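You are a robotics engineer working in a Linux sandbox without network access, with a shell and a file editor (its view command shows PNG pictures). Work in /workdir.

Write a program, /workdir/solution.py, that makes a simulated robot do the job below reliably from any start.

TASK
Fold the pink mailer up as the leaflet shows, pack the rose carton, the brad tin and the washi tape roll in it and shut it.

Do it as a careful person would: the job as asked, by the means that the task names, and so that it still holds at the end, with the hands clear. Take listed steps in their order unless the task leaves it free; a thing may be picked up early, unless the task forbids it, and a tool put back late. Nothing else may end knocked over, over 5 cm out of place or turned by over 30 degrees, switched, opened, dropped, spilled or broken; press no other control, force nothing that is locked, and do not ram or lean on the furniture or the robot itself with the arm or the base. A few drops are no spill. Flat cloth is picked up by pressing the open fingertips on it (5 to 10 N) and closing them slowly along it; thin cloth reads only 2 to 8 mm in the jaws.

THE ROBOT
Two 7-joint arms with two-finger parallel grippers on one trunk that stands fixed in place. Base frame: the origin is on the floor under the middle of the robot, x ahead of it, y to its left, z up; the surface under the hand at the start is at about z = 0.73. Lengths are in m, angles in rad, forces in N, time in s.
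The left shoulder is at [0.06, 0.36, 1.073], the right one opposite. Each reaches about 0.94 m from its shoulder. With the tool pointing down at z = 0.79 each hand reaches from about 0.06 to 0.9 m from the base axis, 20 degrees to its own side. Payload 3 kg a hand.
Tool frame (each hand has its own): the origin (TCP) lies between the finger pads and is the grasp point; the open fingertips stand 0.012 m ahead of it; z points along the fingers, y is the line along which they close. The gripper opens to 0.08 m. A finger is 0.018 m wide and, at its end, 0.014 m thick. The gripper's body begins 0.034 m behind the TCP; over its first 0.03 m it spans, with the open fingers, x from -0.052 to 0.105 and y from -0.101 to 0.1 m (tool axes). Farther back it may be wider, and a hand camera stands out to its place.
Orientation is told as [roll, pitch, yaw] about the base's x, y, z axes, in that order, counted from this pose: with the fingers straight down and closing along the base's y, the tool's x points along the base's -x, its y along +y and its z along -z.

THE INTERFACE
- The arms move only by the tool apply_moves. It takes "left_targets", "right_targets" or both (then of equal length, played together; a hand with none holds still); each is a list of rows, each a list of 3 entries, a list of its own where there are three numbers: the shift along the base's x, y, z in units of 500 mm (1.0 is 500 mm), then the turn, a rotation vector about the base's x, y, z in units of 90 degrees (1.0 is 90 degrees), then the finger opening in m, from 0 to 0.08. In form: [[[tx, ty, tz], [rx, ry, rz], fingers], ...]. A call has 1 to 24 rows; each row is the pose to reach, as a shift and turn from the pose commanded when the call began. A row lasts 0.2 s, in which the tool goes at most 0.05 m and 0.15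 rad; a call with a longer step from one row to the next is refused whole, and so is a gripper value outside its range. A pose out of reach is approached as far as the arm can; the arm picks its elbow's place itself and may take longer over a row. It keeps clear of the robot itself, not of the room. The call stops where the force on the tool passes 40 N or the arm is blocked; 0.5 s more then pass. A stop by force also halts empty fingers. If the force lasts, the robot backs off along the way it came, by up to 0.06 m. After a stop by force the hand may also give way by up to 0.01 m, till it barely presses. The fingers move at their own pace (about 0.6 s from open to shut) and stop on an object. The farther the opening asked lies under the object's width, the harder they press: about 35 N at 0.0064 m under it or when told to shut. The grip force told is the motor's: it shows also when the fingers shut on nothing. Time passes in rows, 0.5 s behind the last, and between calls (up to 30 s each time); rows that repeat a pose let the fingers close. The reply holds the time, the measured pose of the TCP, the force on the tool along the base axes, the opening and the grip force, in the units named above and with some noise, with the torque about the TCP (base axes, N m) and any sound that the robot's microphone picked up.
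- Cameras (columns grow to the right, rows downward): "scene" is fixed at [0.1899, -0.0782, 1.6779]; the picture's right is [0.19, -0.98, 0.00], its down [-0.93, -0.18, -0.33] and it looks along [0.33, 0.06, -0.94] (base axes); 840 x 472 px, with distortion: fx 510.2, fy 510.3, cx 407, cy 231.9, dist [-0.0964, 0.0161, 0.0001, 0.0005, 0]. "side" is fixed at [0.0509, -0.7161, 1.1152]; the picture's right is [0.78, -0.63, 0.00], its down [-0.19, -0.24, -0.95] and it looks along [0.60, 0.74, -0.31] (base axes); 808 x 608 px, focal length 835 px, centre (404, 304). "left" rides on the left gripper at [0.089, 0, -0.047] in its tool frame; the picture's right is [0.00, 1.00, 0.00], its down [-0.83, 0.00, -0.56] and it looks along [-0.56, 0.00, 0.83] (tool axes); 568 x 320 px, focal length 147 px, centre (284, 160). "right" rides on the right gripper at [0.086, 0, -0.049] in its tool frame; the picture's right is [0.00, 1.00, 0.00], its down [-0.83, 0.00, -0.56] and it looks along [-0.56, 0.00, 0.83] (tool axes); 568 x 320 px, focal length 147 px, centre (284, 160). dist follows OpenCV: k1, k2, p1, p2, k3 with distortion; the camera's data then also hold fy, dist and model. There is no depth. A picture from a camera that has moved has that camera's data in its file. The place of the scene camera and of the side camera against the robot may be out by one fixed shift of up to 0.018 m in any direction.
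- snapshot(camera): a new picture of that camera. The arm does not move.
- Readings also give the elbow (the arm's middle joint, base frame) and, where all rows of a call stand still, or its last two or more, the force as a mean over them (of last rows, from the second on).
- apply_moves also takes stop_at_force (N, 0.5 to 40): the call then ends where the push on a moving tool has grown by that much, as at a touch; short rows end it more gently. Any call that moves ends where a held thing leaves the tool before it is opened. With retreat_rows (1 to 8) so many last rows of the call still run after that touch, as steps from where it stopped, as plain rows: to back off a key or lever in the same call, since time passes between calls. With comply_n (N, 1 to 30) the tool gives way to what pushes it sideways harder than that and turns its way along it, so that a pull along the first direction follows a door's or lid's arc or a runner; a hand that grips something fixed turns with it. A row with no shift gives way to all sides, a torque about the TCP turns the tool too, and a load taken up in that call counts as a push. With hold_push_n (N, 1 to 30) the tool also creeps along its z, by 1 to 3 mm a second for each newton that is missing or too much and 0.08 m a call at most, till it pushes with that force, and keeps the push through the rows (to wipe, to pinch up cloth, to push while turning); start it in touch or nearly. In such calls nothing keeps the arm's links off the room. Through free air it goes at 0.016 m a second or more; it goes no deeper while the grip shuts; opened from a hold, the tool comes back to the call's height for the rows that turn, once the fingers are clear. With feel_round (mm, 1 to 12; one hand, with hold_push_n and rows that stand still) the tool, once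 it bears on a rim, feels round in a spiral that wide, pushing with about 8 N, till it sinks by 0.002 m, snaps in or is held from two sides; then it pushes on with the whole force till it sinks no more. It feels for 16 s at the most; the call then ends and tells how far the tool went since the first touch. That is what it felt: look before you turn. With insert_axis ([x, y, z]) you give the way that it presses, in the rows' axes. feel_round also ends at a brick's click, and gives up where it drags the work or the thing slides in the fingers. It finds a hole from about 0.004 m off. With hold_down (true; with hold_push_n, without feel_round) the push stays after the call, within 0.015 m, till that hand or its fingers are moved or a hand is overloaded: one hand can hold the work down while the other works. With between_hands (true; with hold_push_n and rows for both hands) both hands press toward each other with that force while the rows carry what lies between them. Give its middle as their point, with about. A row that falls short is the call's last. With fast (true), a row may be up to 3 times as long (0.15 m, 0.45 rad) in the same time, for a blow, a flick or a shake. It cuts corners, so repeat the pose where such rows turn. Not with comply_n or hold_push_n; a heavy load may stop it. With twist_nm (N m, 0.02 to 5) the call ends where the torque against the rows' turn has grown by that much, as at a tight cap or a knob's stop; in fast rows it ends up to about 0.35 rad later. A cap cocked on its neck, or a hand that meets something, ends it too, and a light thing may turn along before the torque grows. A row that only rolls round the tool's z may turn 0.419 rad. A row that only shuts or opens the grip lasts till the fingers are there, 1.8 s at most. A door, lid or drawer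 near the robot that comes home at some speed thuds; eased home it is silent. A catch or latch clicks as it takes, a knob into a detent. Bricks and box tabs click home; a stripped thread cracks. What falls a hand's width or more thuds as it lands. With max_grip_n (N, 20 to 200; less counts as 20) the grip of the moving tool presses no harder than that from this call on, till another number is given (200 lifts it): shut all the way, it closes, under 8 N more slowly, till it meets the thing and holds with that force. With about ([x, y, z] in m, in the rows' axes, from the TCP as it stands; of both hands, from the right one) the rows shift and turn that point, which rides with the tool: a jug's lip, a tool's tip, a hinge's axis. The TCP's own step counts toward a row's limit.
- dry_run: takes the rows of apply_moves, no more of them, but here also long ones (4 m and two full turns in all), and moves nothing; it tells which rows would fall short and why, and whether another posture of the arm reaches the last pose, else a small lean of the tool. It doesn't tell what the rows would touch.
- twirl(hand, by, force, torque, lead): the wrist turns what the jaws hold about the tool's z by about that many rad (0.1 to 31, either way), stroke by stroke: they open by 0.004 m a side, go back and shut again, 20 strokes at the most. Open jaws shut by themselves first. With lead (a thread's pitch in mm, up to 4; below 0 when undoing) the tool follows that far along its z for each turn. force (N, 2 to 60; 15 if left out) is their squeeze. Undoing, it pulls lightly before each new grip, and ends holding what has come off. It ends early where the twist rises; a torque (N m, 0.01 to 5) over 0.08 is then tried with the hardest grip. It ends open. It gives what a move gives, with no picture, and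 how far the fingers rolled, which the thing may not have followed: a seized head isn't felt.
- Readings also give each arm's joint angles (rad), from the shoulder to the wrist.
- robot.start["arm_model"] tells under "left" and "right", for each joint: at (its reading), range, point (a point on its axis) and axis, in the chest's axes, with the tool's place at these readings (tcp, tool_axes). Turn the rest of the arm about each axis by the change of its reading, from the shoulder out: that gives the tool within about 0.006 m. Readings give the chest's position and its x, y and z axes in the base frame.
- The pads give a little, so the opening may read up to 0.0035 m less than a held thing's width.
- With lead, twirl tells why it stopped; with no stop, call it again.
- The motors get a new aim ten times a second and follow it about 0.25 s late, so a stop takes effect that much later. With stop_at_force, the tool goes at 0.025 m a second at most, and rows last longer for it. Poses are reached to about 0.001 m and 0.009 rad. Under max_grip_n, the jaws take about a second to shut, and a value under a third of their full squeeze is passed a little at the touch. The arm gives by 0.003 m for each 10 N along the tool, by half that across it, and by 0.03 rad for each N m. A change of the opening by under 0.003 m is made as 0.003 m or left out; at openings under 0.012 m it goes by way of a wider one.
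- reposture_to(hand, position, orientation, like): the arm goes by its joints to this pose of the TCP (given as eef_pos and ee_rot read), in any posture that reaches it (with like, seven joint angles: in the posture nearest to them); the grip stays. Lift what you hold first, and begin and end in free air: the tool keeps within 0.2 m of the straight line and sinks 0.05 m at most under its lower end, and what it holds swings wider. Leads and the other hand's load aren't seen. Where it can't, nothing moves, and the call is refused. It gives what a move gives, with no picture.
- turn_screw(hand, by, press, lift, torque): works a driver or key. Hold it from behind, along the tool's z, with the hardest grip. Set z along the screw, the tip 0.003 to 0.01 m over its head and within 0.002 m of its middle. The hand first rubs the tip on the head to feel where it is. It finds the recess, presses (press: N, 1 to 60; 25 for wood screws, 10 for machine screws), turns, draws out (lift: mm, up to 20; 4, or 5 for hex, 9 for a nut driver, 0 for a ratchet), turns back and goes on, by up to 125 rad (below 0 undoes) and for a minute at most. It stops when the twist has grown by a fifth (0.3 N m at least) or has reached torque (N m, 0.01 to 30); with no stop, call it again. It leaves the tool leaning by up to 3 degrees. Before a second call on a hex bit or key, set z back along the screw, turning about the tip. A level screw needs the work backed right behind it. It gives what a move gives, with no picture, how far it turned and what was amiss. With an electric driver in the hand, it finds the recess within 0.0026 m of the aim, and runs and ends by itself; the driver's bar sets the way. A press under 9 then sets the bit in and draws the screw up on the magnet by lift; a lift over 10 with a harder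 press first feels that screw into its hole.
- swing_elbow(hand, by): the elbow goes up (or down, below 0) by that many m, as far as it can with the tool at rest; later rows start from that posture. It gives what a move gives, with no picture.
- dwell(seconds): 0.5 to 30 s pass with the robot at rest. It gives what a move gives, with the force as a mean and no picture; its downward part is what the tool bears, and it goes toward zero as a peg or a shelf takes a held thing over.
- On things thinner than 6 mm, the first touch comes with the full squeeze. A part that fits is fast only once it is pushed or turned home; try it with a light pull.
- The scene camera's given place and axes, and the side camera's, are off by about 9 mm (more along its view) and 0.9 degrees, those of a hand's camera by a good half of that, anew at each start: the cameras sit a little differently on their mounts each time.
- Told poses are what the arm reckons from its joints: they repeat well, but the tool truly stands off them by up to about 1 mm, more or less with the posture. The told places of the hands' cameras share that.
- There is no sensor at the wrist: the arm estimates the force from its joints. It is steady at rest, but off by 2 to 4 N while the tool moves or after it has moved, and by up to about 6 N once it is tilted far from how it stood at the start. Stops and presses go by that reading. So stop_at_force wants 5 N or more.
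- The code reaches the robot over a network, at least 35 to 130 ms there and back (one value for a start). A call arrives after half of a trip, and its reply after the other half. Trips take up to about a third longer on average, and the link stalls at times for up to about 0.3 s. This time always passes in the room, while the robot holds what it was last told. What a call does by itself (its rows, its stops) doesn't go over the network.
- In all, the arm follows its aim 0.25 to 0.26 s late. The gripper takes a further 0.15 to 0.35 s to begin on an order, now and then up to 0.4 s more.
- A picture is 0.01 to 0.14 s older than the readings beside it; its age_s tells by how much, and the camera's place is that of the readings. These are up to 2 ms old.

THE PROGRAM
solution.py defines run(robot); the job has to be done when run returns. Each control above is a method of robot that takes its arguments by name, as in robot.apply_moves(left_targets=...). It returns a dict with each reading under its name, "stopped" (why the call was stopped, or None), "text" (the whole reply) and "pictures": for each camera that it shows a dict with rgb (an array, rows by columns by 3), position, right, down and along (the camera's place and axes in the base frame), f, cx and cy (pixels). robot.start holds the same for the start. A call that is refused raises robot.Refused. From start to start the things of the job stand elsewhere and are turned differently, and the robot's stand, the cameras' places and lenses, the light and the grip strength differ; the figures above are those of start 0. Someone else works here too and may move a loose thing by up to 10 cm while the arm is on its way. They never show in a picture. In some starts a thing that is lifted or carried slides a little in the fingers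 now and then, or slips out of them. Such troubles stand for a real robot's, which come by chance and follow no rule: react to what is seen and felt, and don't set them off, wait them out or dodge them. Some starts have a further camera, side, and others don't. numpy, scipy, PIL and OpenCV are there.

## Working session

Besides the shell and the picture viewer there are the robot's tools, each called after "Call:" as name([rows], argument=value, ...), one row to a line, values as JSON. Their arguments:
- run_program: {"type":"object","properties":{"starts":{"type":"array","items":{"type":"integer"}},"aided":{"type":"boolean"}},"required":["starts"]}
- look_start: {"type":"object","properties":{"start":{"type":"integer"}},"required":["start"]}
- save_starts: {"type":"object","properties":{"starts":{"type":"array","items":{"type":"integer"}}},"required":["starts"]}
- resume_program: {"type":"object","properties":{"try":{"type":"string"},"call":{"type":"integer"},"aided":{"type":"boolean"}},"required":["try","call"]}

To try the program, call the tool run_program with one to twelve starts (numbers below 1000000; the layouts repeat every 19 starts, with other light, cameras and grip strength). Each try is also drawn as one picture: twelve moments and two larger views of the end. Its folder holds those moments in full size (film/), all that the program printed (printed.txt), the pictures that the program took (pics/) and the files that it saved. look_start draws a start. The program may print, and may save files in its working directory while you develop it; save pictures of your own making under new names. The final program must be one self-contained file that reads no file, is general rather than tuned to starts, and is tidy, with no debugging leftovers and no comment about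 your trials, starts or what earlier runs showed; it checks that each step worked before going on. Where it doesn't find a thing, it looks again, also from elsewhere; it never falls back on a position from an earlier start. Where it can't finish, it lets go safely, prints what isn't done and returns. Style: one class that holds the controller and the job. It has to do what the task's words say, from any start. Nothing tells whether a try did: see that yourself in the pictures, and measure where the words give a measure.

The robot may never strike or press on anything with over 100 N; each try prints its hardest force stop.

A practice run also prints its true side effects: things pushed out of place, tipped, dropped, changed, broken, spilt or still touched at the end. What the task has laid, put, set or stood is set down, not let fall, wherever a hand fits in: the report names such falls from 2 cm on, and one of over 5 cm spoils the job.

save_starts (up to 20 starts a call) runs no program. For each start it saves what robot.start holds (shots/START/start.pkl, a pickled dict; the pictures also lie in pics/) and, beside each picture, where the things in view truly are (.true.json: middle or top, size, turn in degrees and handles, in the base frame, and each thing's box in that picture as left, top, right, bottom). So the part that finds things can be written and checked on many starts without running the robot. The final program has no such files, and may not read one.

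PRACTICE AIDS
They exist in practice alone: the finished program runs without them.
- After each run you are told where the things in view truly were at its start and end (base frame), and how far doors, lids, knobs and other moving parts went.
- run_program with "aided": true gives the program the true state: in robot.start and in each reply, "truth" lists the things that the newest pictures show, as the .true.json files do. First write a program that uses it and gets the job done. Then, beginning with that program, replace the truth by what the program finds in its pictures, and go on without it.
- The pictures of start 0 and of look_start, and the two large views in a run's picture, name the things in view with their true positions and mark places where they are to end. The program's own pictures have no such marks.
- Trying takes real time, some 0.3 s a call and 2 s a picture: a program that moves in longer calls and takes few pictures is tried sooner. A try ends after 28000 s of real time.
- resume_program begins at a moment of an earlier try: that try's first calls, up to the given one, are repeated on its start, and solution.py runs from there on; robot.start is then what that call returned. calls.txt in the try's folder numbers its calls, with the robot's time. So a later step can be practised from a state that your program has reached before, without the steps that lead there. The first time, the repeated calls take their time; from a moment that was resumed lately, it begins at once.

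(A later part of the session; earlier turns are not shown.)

```bash
cd /workdir; for s in 160 165 171; do echo "#### $s"; grep variant runs/077_start$s/log.txt; sed -n '/== .* fold the wings/,$p' runs/077_start$s/log.txt | grep -v "force \[" | sed 's/ | Ltop.*//; s/tuck_in:/t/; s/  */ /g' | cut -c1-170; done
```

```text
#### 160
variant O
== #579 t=834 fold the wings
 #595 STOP stopped in row 7 (right hand): the held thing left the tool; the commanded pose is now the measured one [flatten_wing:1404 _fine:1749]
 #607 t=901 fold_wings 0.6s q=0.81 [ 434. -179. -77.] moved [-30.5 -10.2 13. ] err [0.1 0.8 0.2] | lid -42 tuc 1 Lwin 6 Rwin 34 | 
== #607 t=901 fold the wings
 #623 STOP stopped in row 8 (right hand): the held thing left the tool; the commanded pose is now the measured one [flatten_wing:1404 _fine:1749]
 #626 STOP stopped in row 9 (left hand): the force on the tool passed its limit at 47 N (the readings are from after the stop); the commanded pose is now the mea [flatten
While trying to fold the wings: stopped in row 9 (left hand): the force on the tool passed its limit at 47 N (the readings are from after the stop); the commanded pose is
 peek trouble #629 [-16.1 -4.8 9.8] 8 lid -32 Lwin 31 Rwin 22 [ 0. -2. 4.] [ 5. -1. 9.]
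 #641 t=971 recover 0.5s q=0.78 [ 410. -191. -55.] moved [-24.1 -12.8 21.8] err [0.7 0.4 0.3] | lid -36 Lwin 5 Rwin 25 | 
== #645 t=976 fold the wings
 #650 LIMIT left j5 0.01 [fold_wings:1420 _fine:1749]
 #661 LIMIT left j5 0.01 [flatten_wing:1404 _fine:1749]
 #662 LIMIT left j5 0.04 [flatten_wing:1409 _fine:1749]
 #663 LIMIT left j5 0.05 [flatten_wing:1411 _fine:1749]
 #664 LIMIT left j5 0.02 [fold_wings:1427]
 #672 t=1052 fold_wings 0.5s q=0.78 [ 410. -191. -56.] moved [-0.7 -0.4 -1.3] err [1.1 0.7 0.6] | lid -37 tuc 1 Lwin 93 Rwin 104 | Rwin 104-9
== #672 t=1052 crease the tuck
 #675 LIMIT left j5 0.01 [_crease:1754 crease_tuck:1472 pin_box:1441 swing_to:342]
 #676 LIMIT left j5 0.01 [_crease:1754 crease_tuck:1472 pin_box:1441 swing_to:353]
 #679 t=1066 pin_box 0.3s q=0.70 [ 410. -191. -56.] moved [-1.1 -0.7 -0.6] err [ 0.2 -1.3 0.5] | | 
 #680 LIMIT left j5 0.07 [pin_box:1443 pin_down:798 _fine:1749]
 #681 LIMIT left j5 0.07 [pin_box:1443 pin_down:799 press_down:287 creep:277]
 #682 LIMIT left j5 0.08 [pin_box:1443 pin_down:799 press_down:287 creep:277]
 #683 LIMIT left j5 0.08 [pin_box:1443 pin_down:799 press_down:287 creep:277]
 #684 LIMIT left j5 0.08 [pin_box:1443 pin_down:799 press_down:287 creep:277]
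 #685 LIMIT left j5 0.08 [pin_box:1443 pin_down:799 press_down:287 creep:277]
 #686 LIMIT left j5 0.08 [_crease:1754 crease_tuck:1473 _fine:1749]
 #687 LIMIT left j5 0.08 [crease_tuck:1474 pinch:827 _fine:1749]
 #688 LIMIT left j5 0.08 [_crease:1754 crease_tuck:1477 _fine:1749]
 #689 LIMIT left j5 0.08 [_crease:1754 crease_tuck:1477 _fine:1749]
 #690 LIMIT left j5 0.06 [crease_tuck:1478 unpin_box:1446 _fine:1749]
 #691 LIMIT left j5 0.09 [crease_tuck:1478 unpin_box:1447 _fine:1749]
 #692 LIMIT left j5 0.00 [crease_tuck:1478 unpin_box:1448 _fine:1749]
 #693 LIMIT left j2 0.00 [_crease:1754 crease_tuck:1480 stand_back:790]
 #700 t=1102 crease_tuck 0.5s q=0.70 [ 409. -190. -56.] moved [-1.2 2.3 -0.5] err [ 0.6 -1.5 0.4] | lid -28 tuc 42 Lwin 92 Rwin 104 | Lwin 92-5 Ltop 95-5 Linn 84+6
== #700 t=1102 shut the lid
 #703 LIMIT left j5 0.00 [shut_lid:1511 t1498 pin_box:1441 swing_to:342]
 #704 LIMIT left j5 0.01 [shut_lid:1511 t1498 pin_box:1441 swing_to:353]
 #707 t=1116 pin_box 0.3s q=0.72 [ 409. -190. -56.] moved [-0.6 1.5 -0.4] err [ 0.4 -0.9 1.4] | | lid -28+7 Lwin 92-5 Ltop 95-5 Linn 84+6
 #708 LIMIT left j5 0.09 [pin_box:1443 pin_down:798 _fine:1749]
 #709 LIMIT left j5 0.09 [pin_box:1443 pin_down:799 press_down:287 creep:277]
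 #710 LIMIT left j5 0.09 [pin_box:1443 pin_down:799 press_down:287 creep:277]
 #711 LIMIT left j5 0.09 [pin_box:1443 pin_down:799 press_down:287 creep:277]
 #712 LIMIT left j5 0.10 [pin_box:1443 pin_down:799 press_down:287 creep:277]
 #713 LIMIT left j5 0.10 [pin_box:1443 pin_down:799 press_down:287 creep:277]
 #714 LIMIT left j5 0.10 [shut_lid:1511 t1499 _fine:1749]
 #715 LIMIT left j5 0.10 [shut_lid:1511 t1500 _fine:1749]
 peek t1500 #717 [-0.4 0.9 -1.4] 0 lid 44 tuc 42 Lwin 92 Rwin 103 [-0. -4. 15.] [ 2. 2. -0.]
 #718 LIMIT left j5 0.10 [shut_lid:1511 t1501 _fine:1749]
 peek t1501 #720 [-0.4 0.9 -1.4] 0 lid 44 tuc 42 Lwin 93 Rwin 103 [ 0. -3. 15.] [2. 1. 1.]
 #721 LIMIT left j5 0.10 [shut_lid:1511 t1503 _fine:1747]
 peek wedge #723 [-0.4 0.9 -1.4] 0 lid 50 tuc 59 Lwin 93 Rwin 103 [ 1. -3. 14.] [-0. -1. 1.]
 #724 LIMIT left j5 0.10 [shut_lid:1511 t1503 _fine:1747]
 peek wedge #726 [-0.4 0.9 -1.4] 0 lid 53 tuc 79 Lwin 93 Rwin 103 [ 0. -4. 14.] [-2. -2. 3.]
 #727 LIMIT left j5 0.10 [shut_lid:1511 t1503 _fine:1747]
 peek wedge #729 [-0.4 0.9 -0.4] 0 lid 57 tuc 107 Lwin 94 Rwin 103 [ 0. -3. 15.] [-2. -3. 2.]
 #730 LIMIT left j5 0.10 [shut_lid:1511 t1504 _fine:1749]
 peek t1504 #732 [-0.4 0.9 -0.4] 0 lid 72 tuc 102 Lwin 97 Rwin 103 [ 0. -3. 14.] [-2. -2. 3.]
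 #733 LIMIT left j5 0.10 [shut_lid:1511 t1505 _fine:1749]
 peek t1505 #735 [-0.4 0.9 -0.4] 0 lid 74 tuc 100 Lwin 92 Rwin 103 [-1. -3. 14.] [ 3. -2. 3.]
 #736 LIMIT left j5 0.08 [t1506 unpin_box:1446 _fine:1749]
 #737 LIMIT left j5 0.10 [t1506 unpin_box:1447 _fine:1749]
 #738 LIMIT left j5 0.01 [t1506 unpin_box:1448 _fine:1749]
 #739 LIMIT left j5 0.01 [shut_lid:1511 t1507 _fine:1749]
 peek t1507 #741 [ 1.6 3.9 -0.4] 0 lid 82 tuc 96 Lwin 90 Rwin 103 [ 2. -2. -2.] [ 0. 0. -0.]
 #742 LIMIT left j5 0.01 [shut_lid:1515 _fine:1749]
 #743 LIMIT left j5 0.01 [shut_lid:1516 press_down:287 creep:277]
 #744 LIMIT left j5 0.01 [shut_lid:1516 press_down:287 creep:277]
 #745 LIMIT left j5 0.01 [shut_lid:1516 press_down:287 creep:277]
 #746 LIMIT left j5 0.01 [shut_lid:1516 press_down:287 creep:277]
 #747 LIMIT left j5 0.01 [shut_lid:1516 press_down:287 creep:277]
 #748 LIMIT left j5 0.01 [shut_lid:1516 press_down:287 creep:277]
 #749 LIMIT left j5 0.01 [shut_lid:1518 let_up:823]
 #750 LIMIT left j5 0.00 [shut_lid:1520 stand_back:790]
 #757 t=1171 shut_lid 0.5s q=0.78 [ 411. -187. -55.] moved [ 1.6 3.9 -0.4] err [ 1.1 -1.4 -0.3] | Lwin 90 Rwin 103
The mailer is folded, packed and shut.
#### 165
variant O
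== #458 t=642 fold the wings
 #485 t=712 fold_wings 0.5s q=0.79 [460. -60. -91.] moved [-5.9 0.3 -1. ] err [-0.5 -0.4 -0. ] | Lwin 93 Rwin 104 | 
== #485 t=712 crease the tuck
 #492 t=723 pin_box 1.7s q=0.63 [460. -60. -91.] moved [0.5 0.4 0. ] err [-1.3 0.2 -0.1] | | Lout 90-5
 #512 t=755 crease_tuck 0.5s q=0.79 [459. -59. -92.] moved [ 0.3 0.8 -0.9] err [-0.4 -1. 0.4] | tuc 41 Lwin 93 Rwin 104 | Lout 90-6 Ltop 95-6 Linn 84+6
== #512 t=755 shut the lid
 #519 t=764 pin_box 1.6s q=0.52 [459. -59. -92.] moved [ 0.4 1. -0.4] err [-1.6 0.3 0.2] | | Lwin 93-6 Lout 90-6 Ltop 95-6 Linn 84+6
 peek t1500 #529 [ 1.6 -0.3 -0.2] 0 lid 45 tuc 41 Lwin 95 Rwin 103 [-5. -0. 17.] [4. 0. 1.]
 peek t1501 #532 [ 1.6 -0.3 -0.2] 0 lid 45 tuc 41 Lwin 95 Rwin 103 [-5. 0. 17.] [2. 2. 2.]
 peek wedge #535 [ 1.6 -0.3 -0.2] 0 lid 50 tuc 58 Lwin 97 Rwin 103 [-5. 0. 16.] [-1. 2. 2.]
 peek wedge #538 [ 1.6 -0.3 -0.2] 0 lid 53 tuc 77 Lwin 98 Rwin 103 [-5. -0. 16.] [-2. 2. 4.]
 peek wedge #541 [ 1.6 -0.3 -0.2] 0 lid 58 tuc 104 Lwin 99 Rwin 103 [-6. 0. 17.] [-4. 1. 5.]
 peek t1504 #544 [ 1.6 -0.3 -0.2] 0 lid 72 tuc 101 Lwin 104 Rwin 103 [-6. -0. 16.] [-3. 1. 3.]
 peek t1505 #547 [ 1.6 -0.3 -0.2] 0 lid 75 tuc 100 Lwin 93 Rwin 103 [-6. -1. 16.] [2. 1. 2.]
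 peek t1507 #553 [10.6 -0.3 -0.2] 0 lid 84 tuc 95 Lwin 93 Rwin 103 [-5. -0. -1.] [-1. -0. 2.]
 #569 t=814 shut_lid 0.4s q=0.85 [468. -59. -92.] moved [10.6 -0.3 -0.2] err [-0.5 -1. 0.5] | Lwin 93 Rwin 103 | Lwin 93-6 Lout 90-6 Ltop 95-6 Linn 84+6
The mailer is folded, packed and shut.
#### 171
variant A
== #465 t=640 fold the wings
 #492 t=705 fold_wings 0.5s q=0.75 [ 462. -206. -91.] moved [-3. 2.4 -1.1] err [0.6 0.3 0.2] | Lwin 93 Rwin 104 | Lwin 93+5
== #492 t=705 crease the tuck
 #499 t=716 pin_box 0.3s q=0.77 [ 462. -206. -91.] moved [-0.6 -0.3 -0.2] err [ 0.1 -0.5 -0.2] | | 
 #520 t=750 crease_tuck 0.5s q=0.75 [ 462. -204. -91.] moved [-0.1 2.5 0.2] err [-0.6 -0.7 -0.2] | tuc 48 Lwin 93 Rwin 103 | Lwin 93+4 Ltop 95-5 Linn 84+6
== #520 t=750 shut the lid
 #527 t=760 pin_box 0.3s q=0.84 [ 462. -204. -91.] moved [0.6 0.7 0.2] err [-1.1 -0.5 -0. ] | 
 peek t1500 #538 [1.1 0.5 0. ] 0 lid 44 tuc 48 Lwin 96 Rwin 103 [-3. -2. 19.] [2. 1. 1.]
 peek t1501 #541 [1.1 0.5 0. ] 0 lid 44 tuc 47 Lwin 96 Rwin 103 [-2. -2. 19.] [2. 1. 2.]
 peek wedge #544 [1.1 0.5 0. ] 0 lid 47 tuc 66 Lwin 97 Rwin 103 [-2. -2. 20.] [-1. -0. 2.]
 peek wedge #547 [1.1 0.5 0. ] 0 lid 51 tuc 81 Lwin 99 Rwin 103 [-2. -2. 19.] [-2. 1. 4.]
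 peek wedge #550 [1.1 0.5 0. ] 0 lid 55 tuc 110 Lwin 100 Rwin 103 [-2. -2. 20.] [-1. 2. 6.]
 peek t1504 #553 [1.1 0.5 0. ] 0 lid 68 tuc 105 Lwin 106 Rwin 103 [-3. -1. 19.] [ 0. 0. 12.]
 peek t1505 #556 [1.1 0.5 0. ] 0 lid 74 tuc 100 Lwin 99 Rwin 103 [-3. -2. 20.] [2. 1. 4.]
 peek t1507 #562 [ 6.1 0.5 -1. ] 0 lid 81 tuc 96 Lwin 93 Rwin 103 [-2. 0. 1.] [-0. 3. 5.]
 #579 t=811 shut_lid 0.5s q=0.81 [ 468. -204. -92.] moved [ 7.1 0.5 -1. ] err [-0.8 -0.3 -0.6] | Lwin 93 Rwin 103
The mailer is folded, packed and shut.
```

```bash
cd /workdir; ls; ls runs | tail -30; grep variant runs/077_*/log.txt; wc -l src/*
```

```text
dev
pics
runs
shots
solution.py
src
src_v1
src_v2
src_v3
src_v4
src_v5
src_v6
src_v7
src_v8
start0
v
073_start137
073_start138
073_start139
073_start143
073_start156
074_start160
074_start161
074_start162
074_start163
074_start164
074_start165
074_start166
074_start167
074_start168
074_start169
074_start170
074_start171
076_start160
077_start160
077_start161
077_start162
077_start163
077_start164
077_start165
077_start166
077_start167
077_start168
077_start169
077_start170
077_start171
runs/077_start160/log.txt:variant O
runs/077_start161/log.txt:variant A
runs/077_start162/log.txt:variant O
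runs/077_start163/log.txt:variant A
runs/077_start164/log.txt:variant F
runs/077_start165/log.txt:variant O
runs/077_start166/log.txt:variant A
runs/077_start167/log.txt:variant A
runs/077_start168/log.txt:variant O
runs/077_start169/log.txt:variant F
runs/077_start170/log.txt:variant F
runs/077_start171/log.txt:variant A
  163 src/1_geometry.py
  191 src/2_control.py
  362 src/3_vision.py
   66 src/4_things.py
  423 src/5_fold.py
  315 src/6_shut.py
   89 src/7_run.py
 1609 total
```

```bash
cd /workdir; cat src/5_fold.py
```

```text
    # ------------------------------------------------------------------ moves that several steps share

    def stand_back(self, *hands):
        """Take free hands up and out to where their cameras see the whole mailer."""
        low = {hand: self.aim[hand] for hand in hands if self.aim[hand][0][2] < 160}
        if low:
            self.move({hand: [shifted(pose, x=max(380 - pose[0][0], 0), z=165 - pose[0][2])]
                       for hand, pose in low.items()}, leeway=100)
        for hand in hands:
            self.swing_to(hand, self.vantage(hand, (max(self.box[0], 400), self.box[1])), 40)

    def pin_down(self, hand, pose, newtons, side=1):
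        """Set the fingertips down at a pose and press."""
        self.anchor, unloaded = hand, self.force(hand)[2]
        self.go(hand, settling(pose, newtons / 10), side, step=30)
        if not self.press_down(hand, unloaded + newtons, 10):
            raise RuntimeError('the fingertips found nothing to press on')

    def feel_table(self, poses):
        """Touch down at world poses beside the blank. Tells for each hand how much higher than reckoned it lands."""
        self.move({hand: settling(pose, 1.2) for hand, pose in poses.items()}, step=30)
        heights = {hand: self.measured(hand)[0][2] - pose[0][2] for hand, pose in poses.items()}
        if max(heights.values()) > 2.4:
            raise RuntimeError('a fingertip came down on something')
        return {hand: max(height, .2) for hand, height in heights.items()}

    def meet_edge(self, hand, pose, way):
        """Creep along the table against the card's edge, expected at a pose, and correct the box's place by it."""
        way = rz(self.box[2]) @ way
        goal = self.world(pose)
        self.move({hand: [shifted(goal, *(-distance * way)) for distance in (7, 5, 4)]}, step=2)
        if not self.creep(hand, .5 * way, 5 - self.force(hand) @ way, 24):
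            raise RuntimeError('the finger did not meet the edge of the card')
        self.box[:2] += (self.aim[hand][0] - goal[0])[:2]

    def let_up(self, hand):
        if self.pressing == hand:
            self.pressing = None
            self.relax(hand)
        self.lift(hand, 18, step=4)

    def pinch(self, hand, pose, side=1):
        """Close the jaws on card in steps, and make sure that it is between them."""
        self.go(hand, jaws(pose, *np.arange(pose[2] - 13, 5, -13), 0, 0, 0), side)
        if not 1.5 < self.measured(hand)[2] < 6:
            raise RuntimeError('the jaws did not close on the card')

    @staticmethod
    def front_grip(angle, opening=0):
        """The grip near the front wall's end that leaves the box's right side free."""
        return on_panel('front', {'front': angle}, (-55, -94.5, CARD / 2)), rx(90 - angle) @ ry(-28) @ DOWN, opening

    def move_holder(self, poses, **options):
        self.move({SIDES[-self.holder]: [self.world(pose, self.holder, self.grip_box) for pose in poses]}, **options)

    def lean_front(self, angle):
        self.move_holder([self.front_grip(a) for a in sweep(self.grip_angle, angle, 4)])
        self.folds['front'] = self.grip_angle = angle

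    def hold_front(self, side):
        """Take the front wall with the hand that does not work on this side."""
        hand = SIDES[-side]
        if self.holder == side and self.measured(hand)[2] > 1.5:
            return
        if self.holder:
            self.stand_back(self.release_front())
        above = drawn_back(self.front_grip(min(self.folds['front'], 77), 40), 70)
        self.swing_to(hand, self.world(shifted(above, z=20), side), 55)
        self.look('front')
        entry, grip = self.front_grip(min(self.folds['front'], 78), 40), self.front_grip(self.folds['front'], 40)
        self.go(hand, [drawn_back(entry, 70), entry, grip], side, step=25)
        self.pinch(hand, grip, side)
        self.holder, self.anchor, self.grip_box, self.grip_angle = side, hand, self.box.copy(), self.folds['front']

    def release_front(self):
        """Let go of the front wall where it will rest, and tell which hand is free now."""
        if not self.locked:
            self.lean_front(80)
        grip = self.front_grip(self.grip_angle, 30)
        self.move_holder([grip] * 3 + [shifted(grip, y=-15, z=55), (vec(-130, -30, 190), DOWN, 30)], step=30)
        hand, self.holder = SIDES[-self.holder], None
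        return hand

    def carry(self, spot, yaw=-90):
        """Slide the mailer by its front wall to a spot, the free hand keeping it in view.

        Its left flap swings out wide in a turn, so it goes to the left only once it is turned."""
        start, held, grip = self.box.copy(), self.grip_box.copy(), self.front_grip(self.grip_angle)
        hand, worker = SIDES[-self.holder], SIDES[self.holder]
        way = vec(*(spot - start[:2]), wrap(yaw - start[2]))
        if np.abs(way).max() > 4:
            paths, turning = {hand: [], worker: []}, vec(way[0], min(way[1], 0), way[2])
            shares = sweep(0, 1, 1 / max(np.hypot(*turning[:2]) / 25, abs(way[2]) / 5, 1))
            for shift in [share * turning for share in shares] + [way]:
                self.box = start + shift
                self.grip_box = self.box + rz(shift[2]) @ (held - start)
                paths[hand].append(self.world(grip, self.holder, self.grip_box))
                paths[worker].append(self.vantage(worker, self.box))
            self.move(paths, step=25)
        self.move_holder([shifted(grip, z=-3)], step=2)
        self.look()
        if self.measured(hand)[2] < 1.5:
            raise RuntimeError('the front wall slipped out of the jaws')

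    def put_back(self, spot, side):
        """Bring the mailer to a spot and heading, and leave it free there."""
        self.things = {}
        self.hold_front(side)
        self.carry(spot[:2], spot[2])
        self.stand_back(self.release_front())

    def present(self, side, angle, room):
        """Hold the mailer, its front wall at this angle, where a hand has so much room beside this side."""
        self.hold_front(side)
        self.lean_front(angle)
        other = 215 if self.folds[f'{SIDES[-side]} outer'] < 30 else 200
        left, right = (other, room) if side > 0 else (room, other)
        self.carry(self.free_spot((495, -60), 75, 110, left, right, nearest=490))

    # ------------------------------------------------------------------ folding

    def blank_spot(self, wall):
        """Where the blank has room for raising this wall: for both walls, if the table has such a place."""
        left, right = (190, 270) if wall == 'front' else (130, 375)
        spot = self.free_spot(self.free_spot((485, -60), 95, 230, 190, 375), 95, 230, left, right)
        return vec(*spot, self.box[2] + wrap(-150 - self.box[2]) - 30)

    def lies_at(self, spot, *within):
        return bool(np.all(np.abs(self.box - spot) < within))

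    def turn_blank(self):
        """Set a fingertip of each hand in a corner of the blank and slide it round, till its lid lies to the right."""
        def in_corner(side, gap, height, share=0):
            point = 134 + gap, ends[side] * (63 + gap), table[hands[side]] + height
            box = self.box + share * (goal - self.box)
            return self.world(touching(point, rz(180) @ DOWN, (0, 0, 12), 0), side, box)

        def drive(*stops, **options):
            self.move({hand: [in_corner(side, *stop) for stop in stops] for side, hand in hands.items()}, **options)

        way = self.blank_spot('front') - self.box
        way /= np.ceil(max(abs(way[2]), 1) / 80)
        goal = self.box + way
        halfway = goal[2] - way[2] / 2
        hands = {side: SIDES[side if sin(halfway) < 0 else -side] for side in SIDES}
        ends = {side: -np.sign((way @ rz(halfway))[1] + side * 134 * np.radians(way[2])) for side in SIDES}
        table = dict.fromkeys(HANDS, 0)
        self.stand_back(*HANDS)
        drive((9, 75), leeway=60)
        self.look()
        table = self.feel_table({hand: in_corner(side, 9, 0) for side, hand in hands.items()})
        drive((9, 1.3), (4, 1.3), *[(1.5, 1.3, share) for share in [0] + sweep(0, 1, .05)], step=9, turn_step=4)
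        drive((5, 5, 1), (7, 30, 1), step=20)
        self.box = goal
        self.stand_back(*HANDS)
        self.look(stray=32)

    def raise_front(self):
        """Lift the front wall's edge by friction, get a finger behind it and bend it well past upright."""
        def by_edge(out, up):
            return touching((45, -51.5 - out, up), rx(-1) @ rz(180) @ DOWN, (0, -29, 12), 30)

        def by_face(out, up, tilt=0):
            return touching((35, -51.5 - out, up), rx(tilt) @ rz(90) @ DOWN, (-9, 0, 12), 30)

        def pushing(angle):
            tilt = interp(angle, (25, 60, 90, 140), (0, 15, 22, 22))
            return by_face(*chain_end([52.5], [angle], tilt, interp(angle, (15, 65, 140), (9, 10, 7))), tilt)

        def hold():
            return touching((-15, 29, CARD), rx(-17) @ rz(-90) @ DOWN, (8, 0, 11.5), 80)

        self.swing_to('left', self.world(by_edge(90, 130)), 35)
        self.swing_to('right', self.world(shifted(hold(), y=30, z=120)))
        self.look('front')
        self.pin_down('right', hold(), 20)
        if self.folds['front'] < 12:
            self.go('left', [by_edge(70, 120)])
            low = self.feel_table({'left': self.world(by_edge(59, 0))})['left'] + .3
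            self.meet_edge('left', by_edge(51, low), vec(0, 1, 0))
            arc = [by_edge(*chain_end([interp(a, (5, 20), (51, 50))], [a], 0)) for a in sweep(0, 52, 3)]
            self.go('left', arc + [by_edge(48, 47), by_edge(70, 50)])
        self.go('left', [by_face(75, 50), by_face(62, 20)])
        self.go('left', [by_face(58, 5), pushing(15)], step=4)
        angles = sweep(15, 153, 4) + [153] * 3 + sweep(153, 60, 8)
        self.go('left', [pushing(angle) for angle in angles] + [by_face(50, 130)])
        self.let_up('right')
        self.folds.update({'front': 77, 'left front ear': -10, 'right front ear': -10})
        self.stand_back(*HANDS)
        self.look('front')

    def prop_lid(self):
        """Lift the lid's far end by friction, then push it on till the back wall stays a little up."""
        def by_edge(out, up):
            return touching((20, 51.5 + out, up), DOWN, (0, -14, 12), 0)

        def by_face(out, up, tilt=0):
            point = 20, 51.5 + out, max(up, 2.5 + 18 * sin(tilt))
            return touching(point, rx(-tilt) @ rz(-90) @ DOWN, (-9, 0, 12), 20)

        def propping(angle):
            bend = interp(angle - self.folds['back'], (0, 20, 70), (0, 14, 38))
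            shape = angle, self.folds['lid'] + bend, self.folds['tuck'] + bend / 4
            tilt = interp(chain_end(LID_CHAIN, shape)[1], (16, 34, 60), (0, 20, 28))
            return by_face(*chain_end(LID_CHAIN, shape, tilt, 25), tilt)

        def measure(*loose):
            self.swing_to('right', self.vantage('right', self.world((vec(0, 70, 0), DOWN, 0))[0]))
            self.look(*loose)

        def end_is_down():
            return on_panel('tuck', self.folds, (0, 250, 0))[2] < 9

        if end_is_down():
            self.swing_to('right', self.world(by_edge(205, 170)))
            low = self.feel_table({'right': self.world(by_edge(205, 0))})['right'] + .3
            self.meet_edge('right', by_edge(196.6, low), vec(0, -1, 0))
            self.go('right', [by_edge(*chain_end(LID_CHAIN, (a, 1.15 * a, .35 * a), 0, 0, interp(a, (10, 22), (2, 5))))
                              for a in sweep(0, 12, 1) + sweep(12, 22, 2) + sweep(22, 5, 3)])
            self.go('right', [by_edge(215, 35), by_edge(215, 150)], step=20)
            felt, self.folds['lid'] = self.box.copy(), 12
            measure('lid')
            if end_is_down():
                raise RuntimeError('the end of the lid did not come up')
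            if self.lies_at(felt, 7, 7, 3):
                self.box = felt
        first = self.folds['back']
        self.swing_to('right', self.world(shifted(propping(first), y=25, z=120)))
        self.go('right', [shifted(propping(first), y=14, z=20)], step=30)
        self.go('right', [shifted(propping(first), y=12), propping(first)], step=4)
        self.go('right', [propping(angle) for angle in sweep(first, first + 12, 1) + sweep(first + 12, 65, 1.5)])
        self.go('right', [by_face(40, 182, 28), by_face(110, 190, 28)], step=30)
        self.folds.update(back=31, lid=18)
        measure('back', 'lid')

    def raise_back(self):
        """Prop the lid up, take it by a wing and bend the back wall well past upright."""
        def by_wing(back, lid, opening=0, taut=0):
            axes, shift = panel_frames({'back': back, 'lid': lid})['lid']
            return axes @ vec(-93, 170 + taut, CARD / 2) + shift, axes @ rz(35) @ rx(90) @ rz(180), opening

        def hauling(angle):
            trailing = interp(angle, (back, max(back + 1, 70), 90, 145), (lid + 3, min(lid, 10), -10, -100))
            return by_wing(angle, trailing, 0, interp(angle, (45, 65, 100, 125), (0, 3.5, 3.5, 0)))

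        def wing_is_low():
            return by_wing(self.folds['back'], self.folds['lid'])[0][2] < 65

        hold = touching((25, -27, CARD), rx(17) @ rz(90) @ DOWN, (8, 0, 11.5), 80)
        if not self.lies_at(self.blank_spot('back'), 35, 20, 20):
            self.put_back(self.blank_spot('back'), 1)
        self.swing_to('left', self.world(shifted(hold, y=-30, z=130)))
        self.look()
        self.pin_down('left', hold, 19)
        for _ in range(2):
            if wing_is_low():
                self.prop_lid()
        if wing_is_low():
            raise RuntimeError('the lid did not stay up')
        back, lid = self.folds['back'], self.folds['lid']
        self.swing_to('right', self.world(shifted(drawn_back(by_wing(back, lid + 8, 80), 90), z=20)))
        self.go('right', [drawn_back(by_wing(back, lid + 5, 80), 50), by_wing(back, lid + 3, 80)], step=20)
        self.pinch('right', by_wing(back, lid + 3, 80))
        self.go('right', [hauling(a) for a in sweep(back, 145, 3) + [145] * 2]
                + [by_wing(145, a) for a in sweep(-100, -70, 6)])
        self.let_up('left')
        self.go('left', [shifted(hold, y=-10, z=45), shifted(hold, y=-130, z=110)])
        self.go('right', [by_wing(a, -70) for a in sweep(145, 164, 3) + [164] * 3])
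        self.go('right', [by_wing(a, interp(a, (83, 164), (-40, -70))) for a in sweep(164, 83, 5)])
        self.go('right', jaws(by_wing(83, -40), 50, 50, 50) + [drawn_back(by_wing(83, -40, 50), 90)])
        self.folds.update({'back': 79, 'lid': -46, 'left back ear': -14, 'right back ear': -14})
        self.lift('right', 50)
        self.stand_back(*HANDS)
        self.look('back', 'lid')

    def fold_ears(self, side):
        """Sweep this side's two ears in, well past square."""
        def bearing(axes, normal, half, reach):
            facing = np.clip(4 * normal @ axes, -1, 1)
            return 9 * facing[0], half + reach * facing[1], 12

        def at_back(angle, gap=0):
            wall = interp(angle, (-20, 20, 90, 160), (self.folds['back'], 87, 86, 84))
            frame, shift = panel_frames({'back': wall, 'right back ear': angle})['right back ear']
            spot = vec(interp(angle, (0, 60), (116, 114)), interp(angle, (45, 110), (77.5, 70)), -gap)
            opening = interp(angle, (15, 45, 90), (60, 36, 24))
            axes = (ry(interp(angle, (45, 110), (0, 12))) @ rz(interp(angle, (15, 75, 135), (0, -75, -85)))
                    @ ry(interp(angle, (0, 30, 75, 110, 150), (30, 28, 12, 10, 16))) @ rz(180) @ DOWN)
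            return touching(frame @ spot + shift, axes, bearing(axes, frame[:, 2], -opening / 2 - 7, 7), opening)

        def at_front(angle, gap=0):
            frame, shift = panel_frames({'front': 88, 'right front ear': angle})['right front ear']
            axes = ry(interp(angle, (90, 160), (15, 22))) @ rz(100) @ DOWN
            return touching(frame @ vec(113, -77.5, -gap) + shift, axes, bearing(axes, frame[:, 2], 0, 14), 0)

        hand = SIDES[side]
        self.present(side, 88, 290)
        behind = at_back(-20, 12)
        self.swing_to(hand, self.world(shifted(behind, x=50, z=100), side), 40)
        self.go(hand, [shifted(behind, x=50, z=21), behind, at_back(-20)], side, step=15)
        self.go(hand, [at_back(angle) for angle in sweep(-20, 170, 6) + [170] * 3 + sweep(170, 75, 10)], side)
        self.go(hand, [shifted(at_back(75, 6), z=70), shifted(at_front(-20, 6), z=70), at_front(-20, 6)], side, step=25)
        self.go(hand, [at_front(angle) for angle in sweep(-20, 171, 6) + [171] * 3 + sweep(171, 75, 10)], side)
        self.folds.update({f'{hand} front ear': 86, f'{hand} back ear': 86, 'back': 88 if self.locked else 76})
        self.swept.add(side)
        self.stand_back(hand)
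        self.look(f'{hand} front ear', f'{hand} back ear', 'back')

    def raise_side(self, side):
        """Tip the mailer a little, slip a slanting pad under this side and push its outer wall upright."""
        def ramp(x, z):
            return touching((x, -20, z), ry(42) @ rz(90) @ DOWN, (0, -40, 12), 80)

        def pushing(angle):
            shape = angle, interp(angle, (7, 35), (8, 22)), 0
            out, up = chain_end(SIDE_CHAIN, shape, 42, interp(angle, (20, 50), (10, 16)))
            return ramp(83.2 + out, up)

        hand = SIDES[side]
        self.present(side, 88, 285 if side < 0 else 345)
        self.swing_to(hand, self.world(ramp(215, 110), side), 35)
        grip, pivot = self.front_grip(88), vec(-83.2, 0, 0)
        self.move_holder([(pivot + ry(-7) @ (grip[0] - pivot), ry(-7) @ grip[1], 0)], turn_step=1.7)
        self.go(hand, [ramp(212, 40)], side, step=30)
        self.go(hand, [ramp(208, 18), ramp(185, 18)], side, step=8)
        self.move_holder([grip, shifted(grip, z=-4)], step=3, turn_step=1.7)
        self.go(hand, [pushing(angle) for angle in sweep(7, 91, 4) + [80, 65, 50, 40]], side)
        self.go(hand, [shifted(pushing(40), x=50), shifted(pushing(40), x=105, z=10)], side)
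        self.move_holder([grip])
        self.folds[f'{hand} outer'] = 44
        self.swept.discard(side)
        self.stand_back(hand)
        self.look(f'{hand} outer', f'{hand} top')

    def square_walls(self, side):
        """Press the fingertips on the corners of the far ears and draw both walls upright by them."""
        def corner(angle):
            return 51.5 + 51 * cos(angle) - 22 * sin(angle), CARD / 2 + 51 * sin(angle) + 22 * cos(angle)

        def drawing(share, down):
            front, back = (corner(interp(share, (0, .65), (min(self.folds[name], 84), 90)))
                           for name in ('front', 'back'))
            point = interp(share, (0, .25), (-81, -78)), (back[0] - front[0]) / 2, (front[1] + back[1]) / 2 - down
            opening = min(80, front[0] + back[0] - 7) - max(0, share - .65) * 36
            return touching(point, ry(-20) @ DOWN, (0, 0, 12), opening)

        hand = self.release_front()
        self.swing_to(hand, self.world(drawing(0, -80), side))
        self.look('front', 'back', stray=0)
        self.pin_down(hand, drawing(0, 0), 18, side)
        down = self.world(drawing(0, 0), side)[0][2] - self.aim[hand][0][2]
        self.go(hand, [drawing(share, down) for share in sweep(0, 1, .07)], side)
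        self.bear_down(hand, self.measured(hand)[2] + 7.5)

    def roll_side_in(self, side):
        """Roll this side's inner wall over the ears, between the two fingers, till its tab sits in the floor."""
        def straddling(x, z, tilt, opening, reach=0):
            return touching((x, -15, z), ry(tilt) @ rz(90) @ DOWN, (0, opening / 2 + reach, 12), opening)

        def lifting(angle, gap=0):
            bend, tilt = interp(angle, (25, 45, 80, 90), (10, 14, 50, 82)), interp(angle, (25, 60), (22, 36))
            out, up = chain_end(SIDE_CHAIN, (angle, .75 * bend, .25 * bend), tilt, 10)
            return straddling(83.2 + out + gap, up, tilt, interp(angle, (25, 60), (20, 52)), 14)

        def tucking(heading):
            clearing = np.degrees(np.arccos(np.clip(
                (54 * cos(270 - heading) + 1.5 * sin(270 - heading) - 51.6) / 6.8, -1, 1)))
            top = min(interp(heading, (180, 228), (66, 98)), clearing)
            out, up = chain_end((53, 6.8, 39), (90, top, heading - 90 - top))
            tilt = interp(heading, (180, 215, 248), (36, 18, 0))
            return straddling(83.2 + out, up, tilt, (1.5 - out) / cos(tilt))

        def seat():
            """Squeeze the tab up to its slot, then press with the palm. Jaws that kept gripping would bear the push."""
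            self.move({hand: jaws(self.aim[hand], 5.5, 5.5, 5.5, 9.5, 9.5, 9.5)})
            for _ in range(20):
                push = self.force(hand)[2] - unloaded
                if push > (14 if self.clicked else 17):
                    break
                self.lift(hand, -2 if push < 8 else -1)

        hand, first = SIDES[side], not self.locked
        again = self.folds[f'{hand} top'] + self.folds[f'{hand} inner'] > 60
        self.present(side, 88, 285 if side < 0 else 345)
        if again:
            if first:
                self.square_walls(side)
            self.swing_to(hand, self.world(shifted(tucking(176), x=60, z=100), side), 35)
            self.go(hand, [shifted(tucking(176), x=x, z=z) for x, z in ((55, 10), (30, 10), (10, 6))], side, step=15)
        else:
            self.swing_to(hand, self.world(shifted(lifting(30, 20), z=60), side), 35)
            self.go(hand, [lifting(30, 20)] + [lifting(angle) for angle in [30] + sweep(30, 90, 4.5)], side)
        self.go(hand, [tucking(heading) for heading in (176, 178, 180, 180)], side, step=10)
        if first and not again:
            self.folds.update({f'{hand} outer': 91, f'{hand} top': 68, f'{hand} inner': 20,
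                               f'{hand} front ear': 95, f'{hand} back ear': 95})
            self.square_walls(side)
        unloaded, self.clicked = self.force(hand)[2], False
        self.folds.update({f'{hand} outer': 50, f'{hand} top': 52, f'{hand} inner': 45})
        self.go(hand, [tucking(heading) for heading in sweep(180, 248, 4) + sweep(248, 270, 2) + [270] * 2], side)
        seat()
        for _ in range(2):
            if not self.clicked:
                self.go(hand, [tucking(270)], side, step=3)
                if first:
                    self.bear_down(self.pressing, self.aim[self.pressing][2] + 3.2)
                seat()
        self.lift(hand, 9, step=3)
        self.move({hand: jaws(self.aim[hand], 22, 30, 30 if self.clicked else 55)})
        if self.clicked:
            self.lift(hand, -4, step=2)
            self.press_down(hand, unloaded + 12, 7)
        self.lift(hand, 60, step=20)
        if first:
            self.let_up(SIDES[-side])
            self.stand_back(SIDES[-side])
        else:
            self.move_holder([self.front_grip(self.grip_angle)])
        if not self.clicked:
            raise RuntimeError('the tab did not click home')
        self.note_latch(side)
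        self.stand_back(hand)
        self.look('lid')
```

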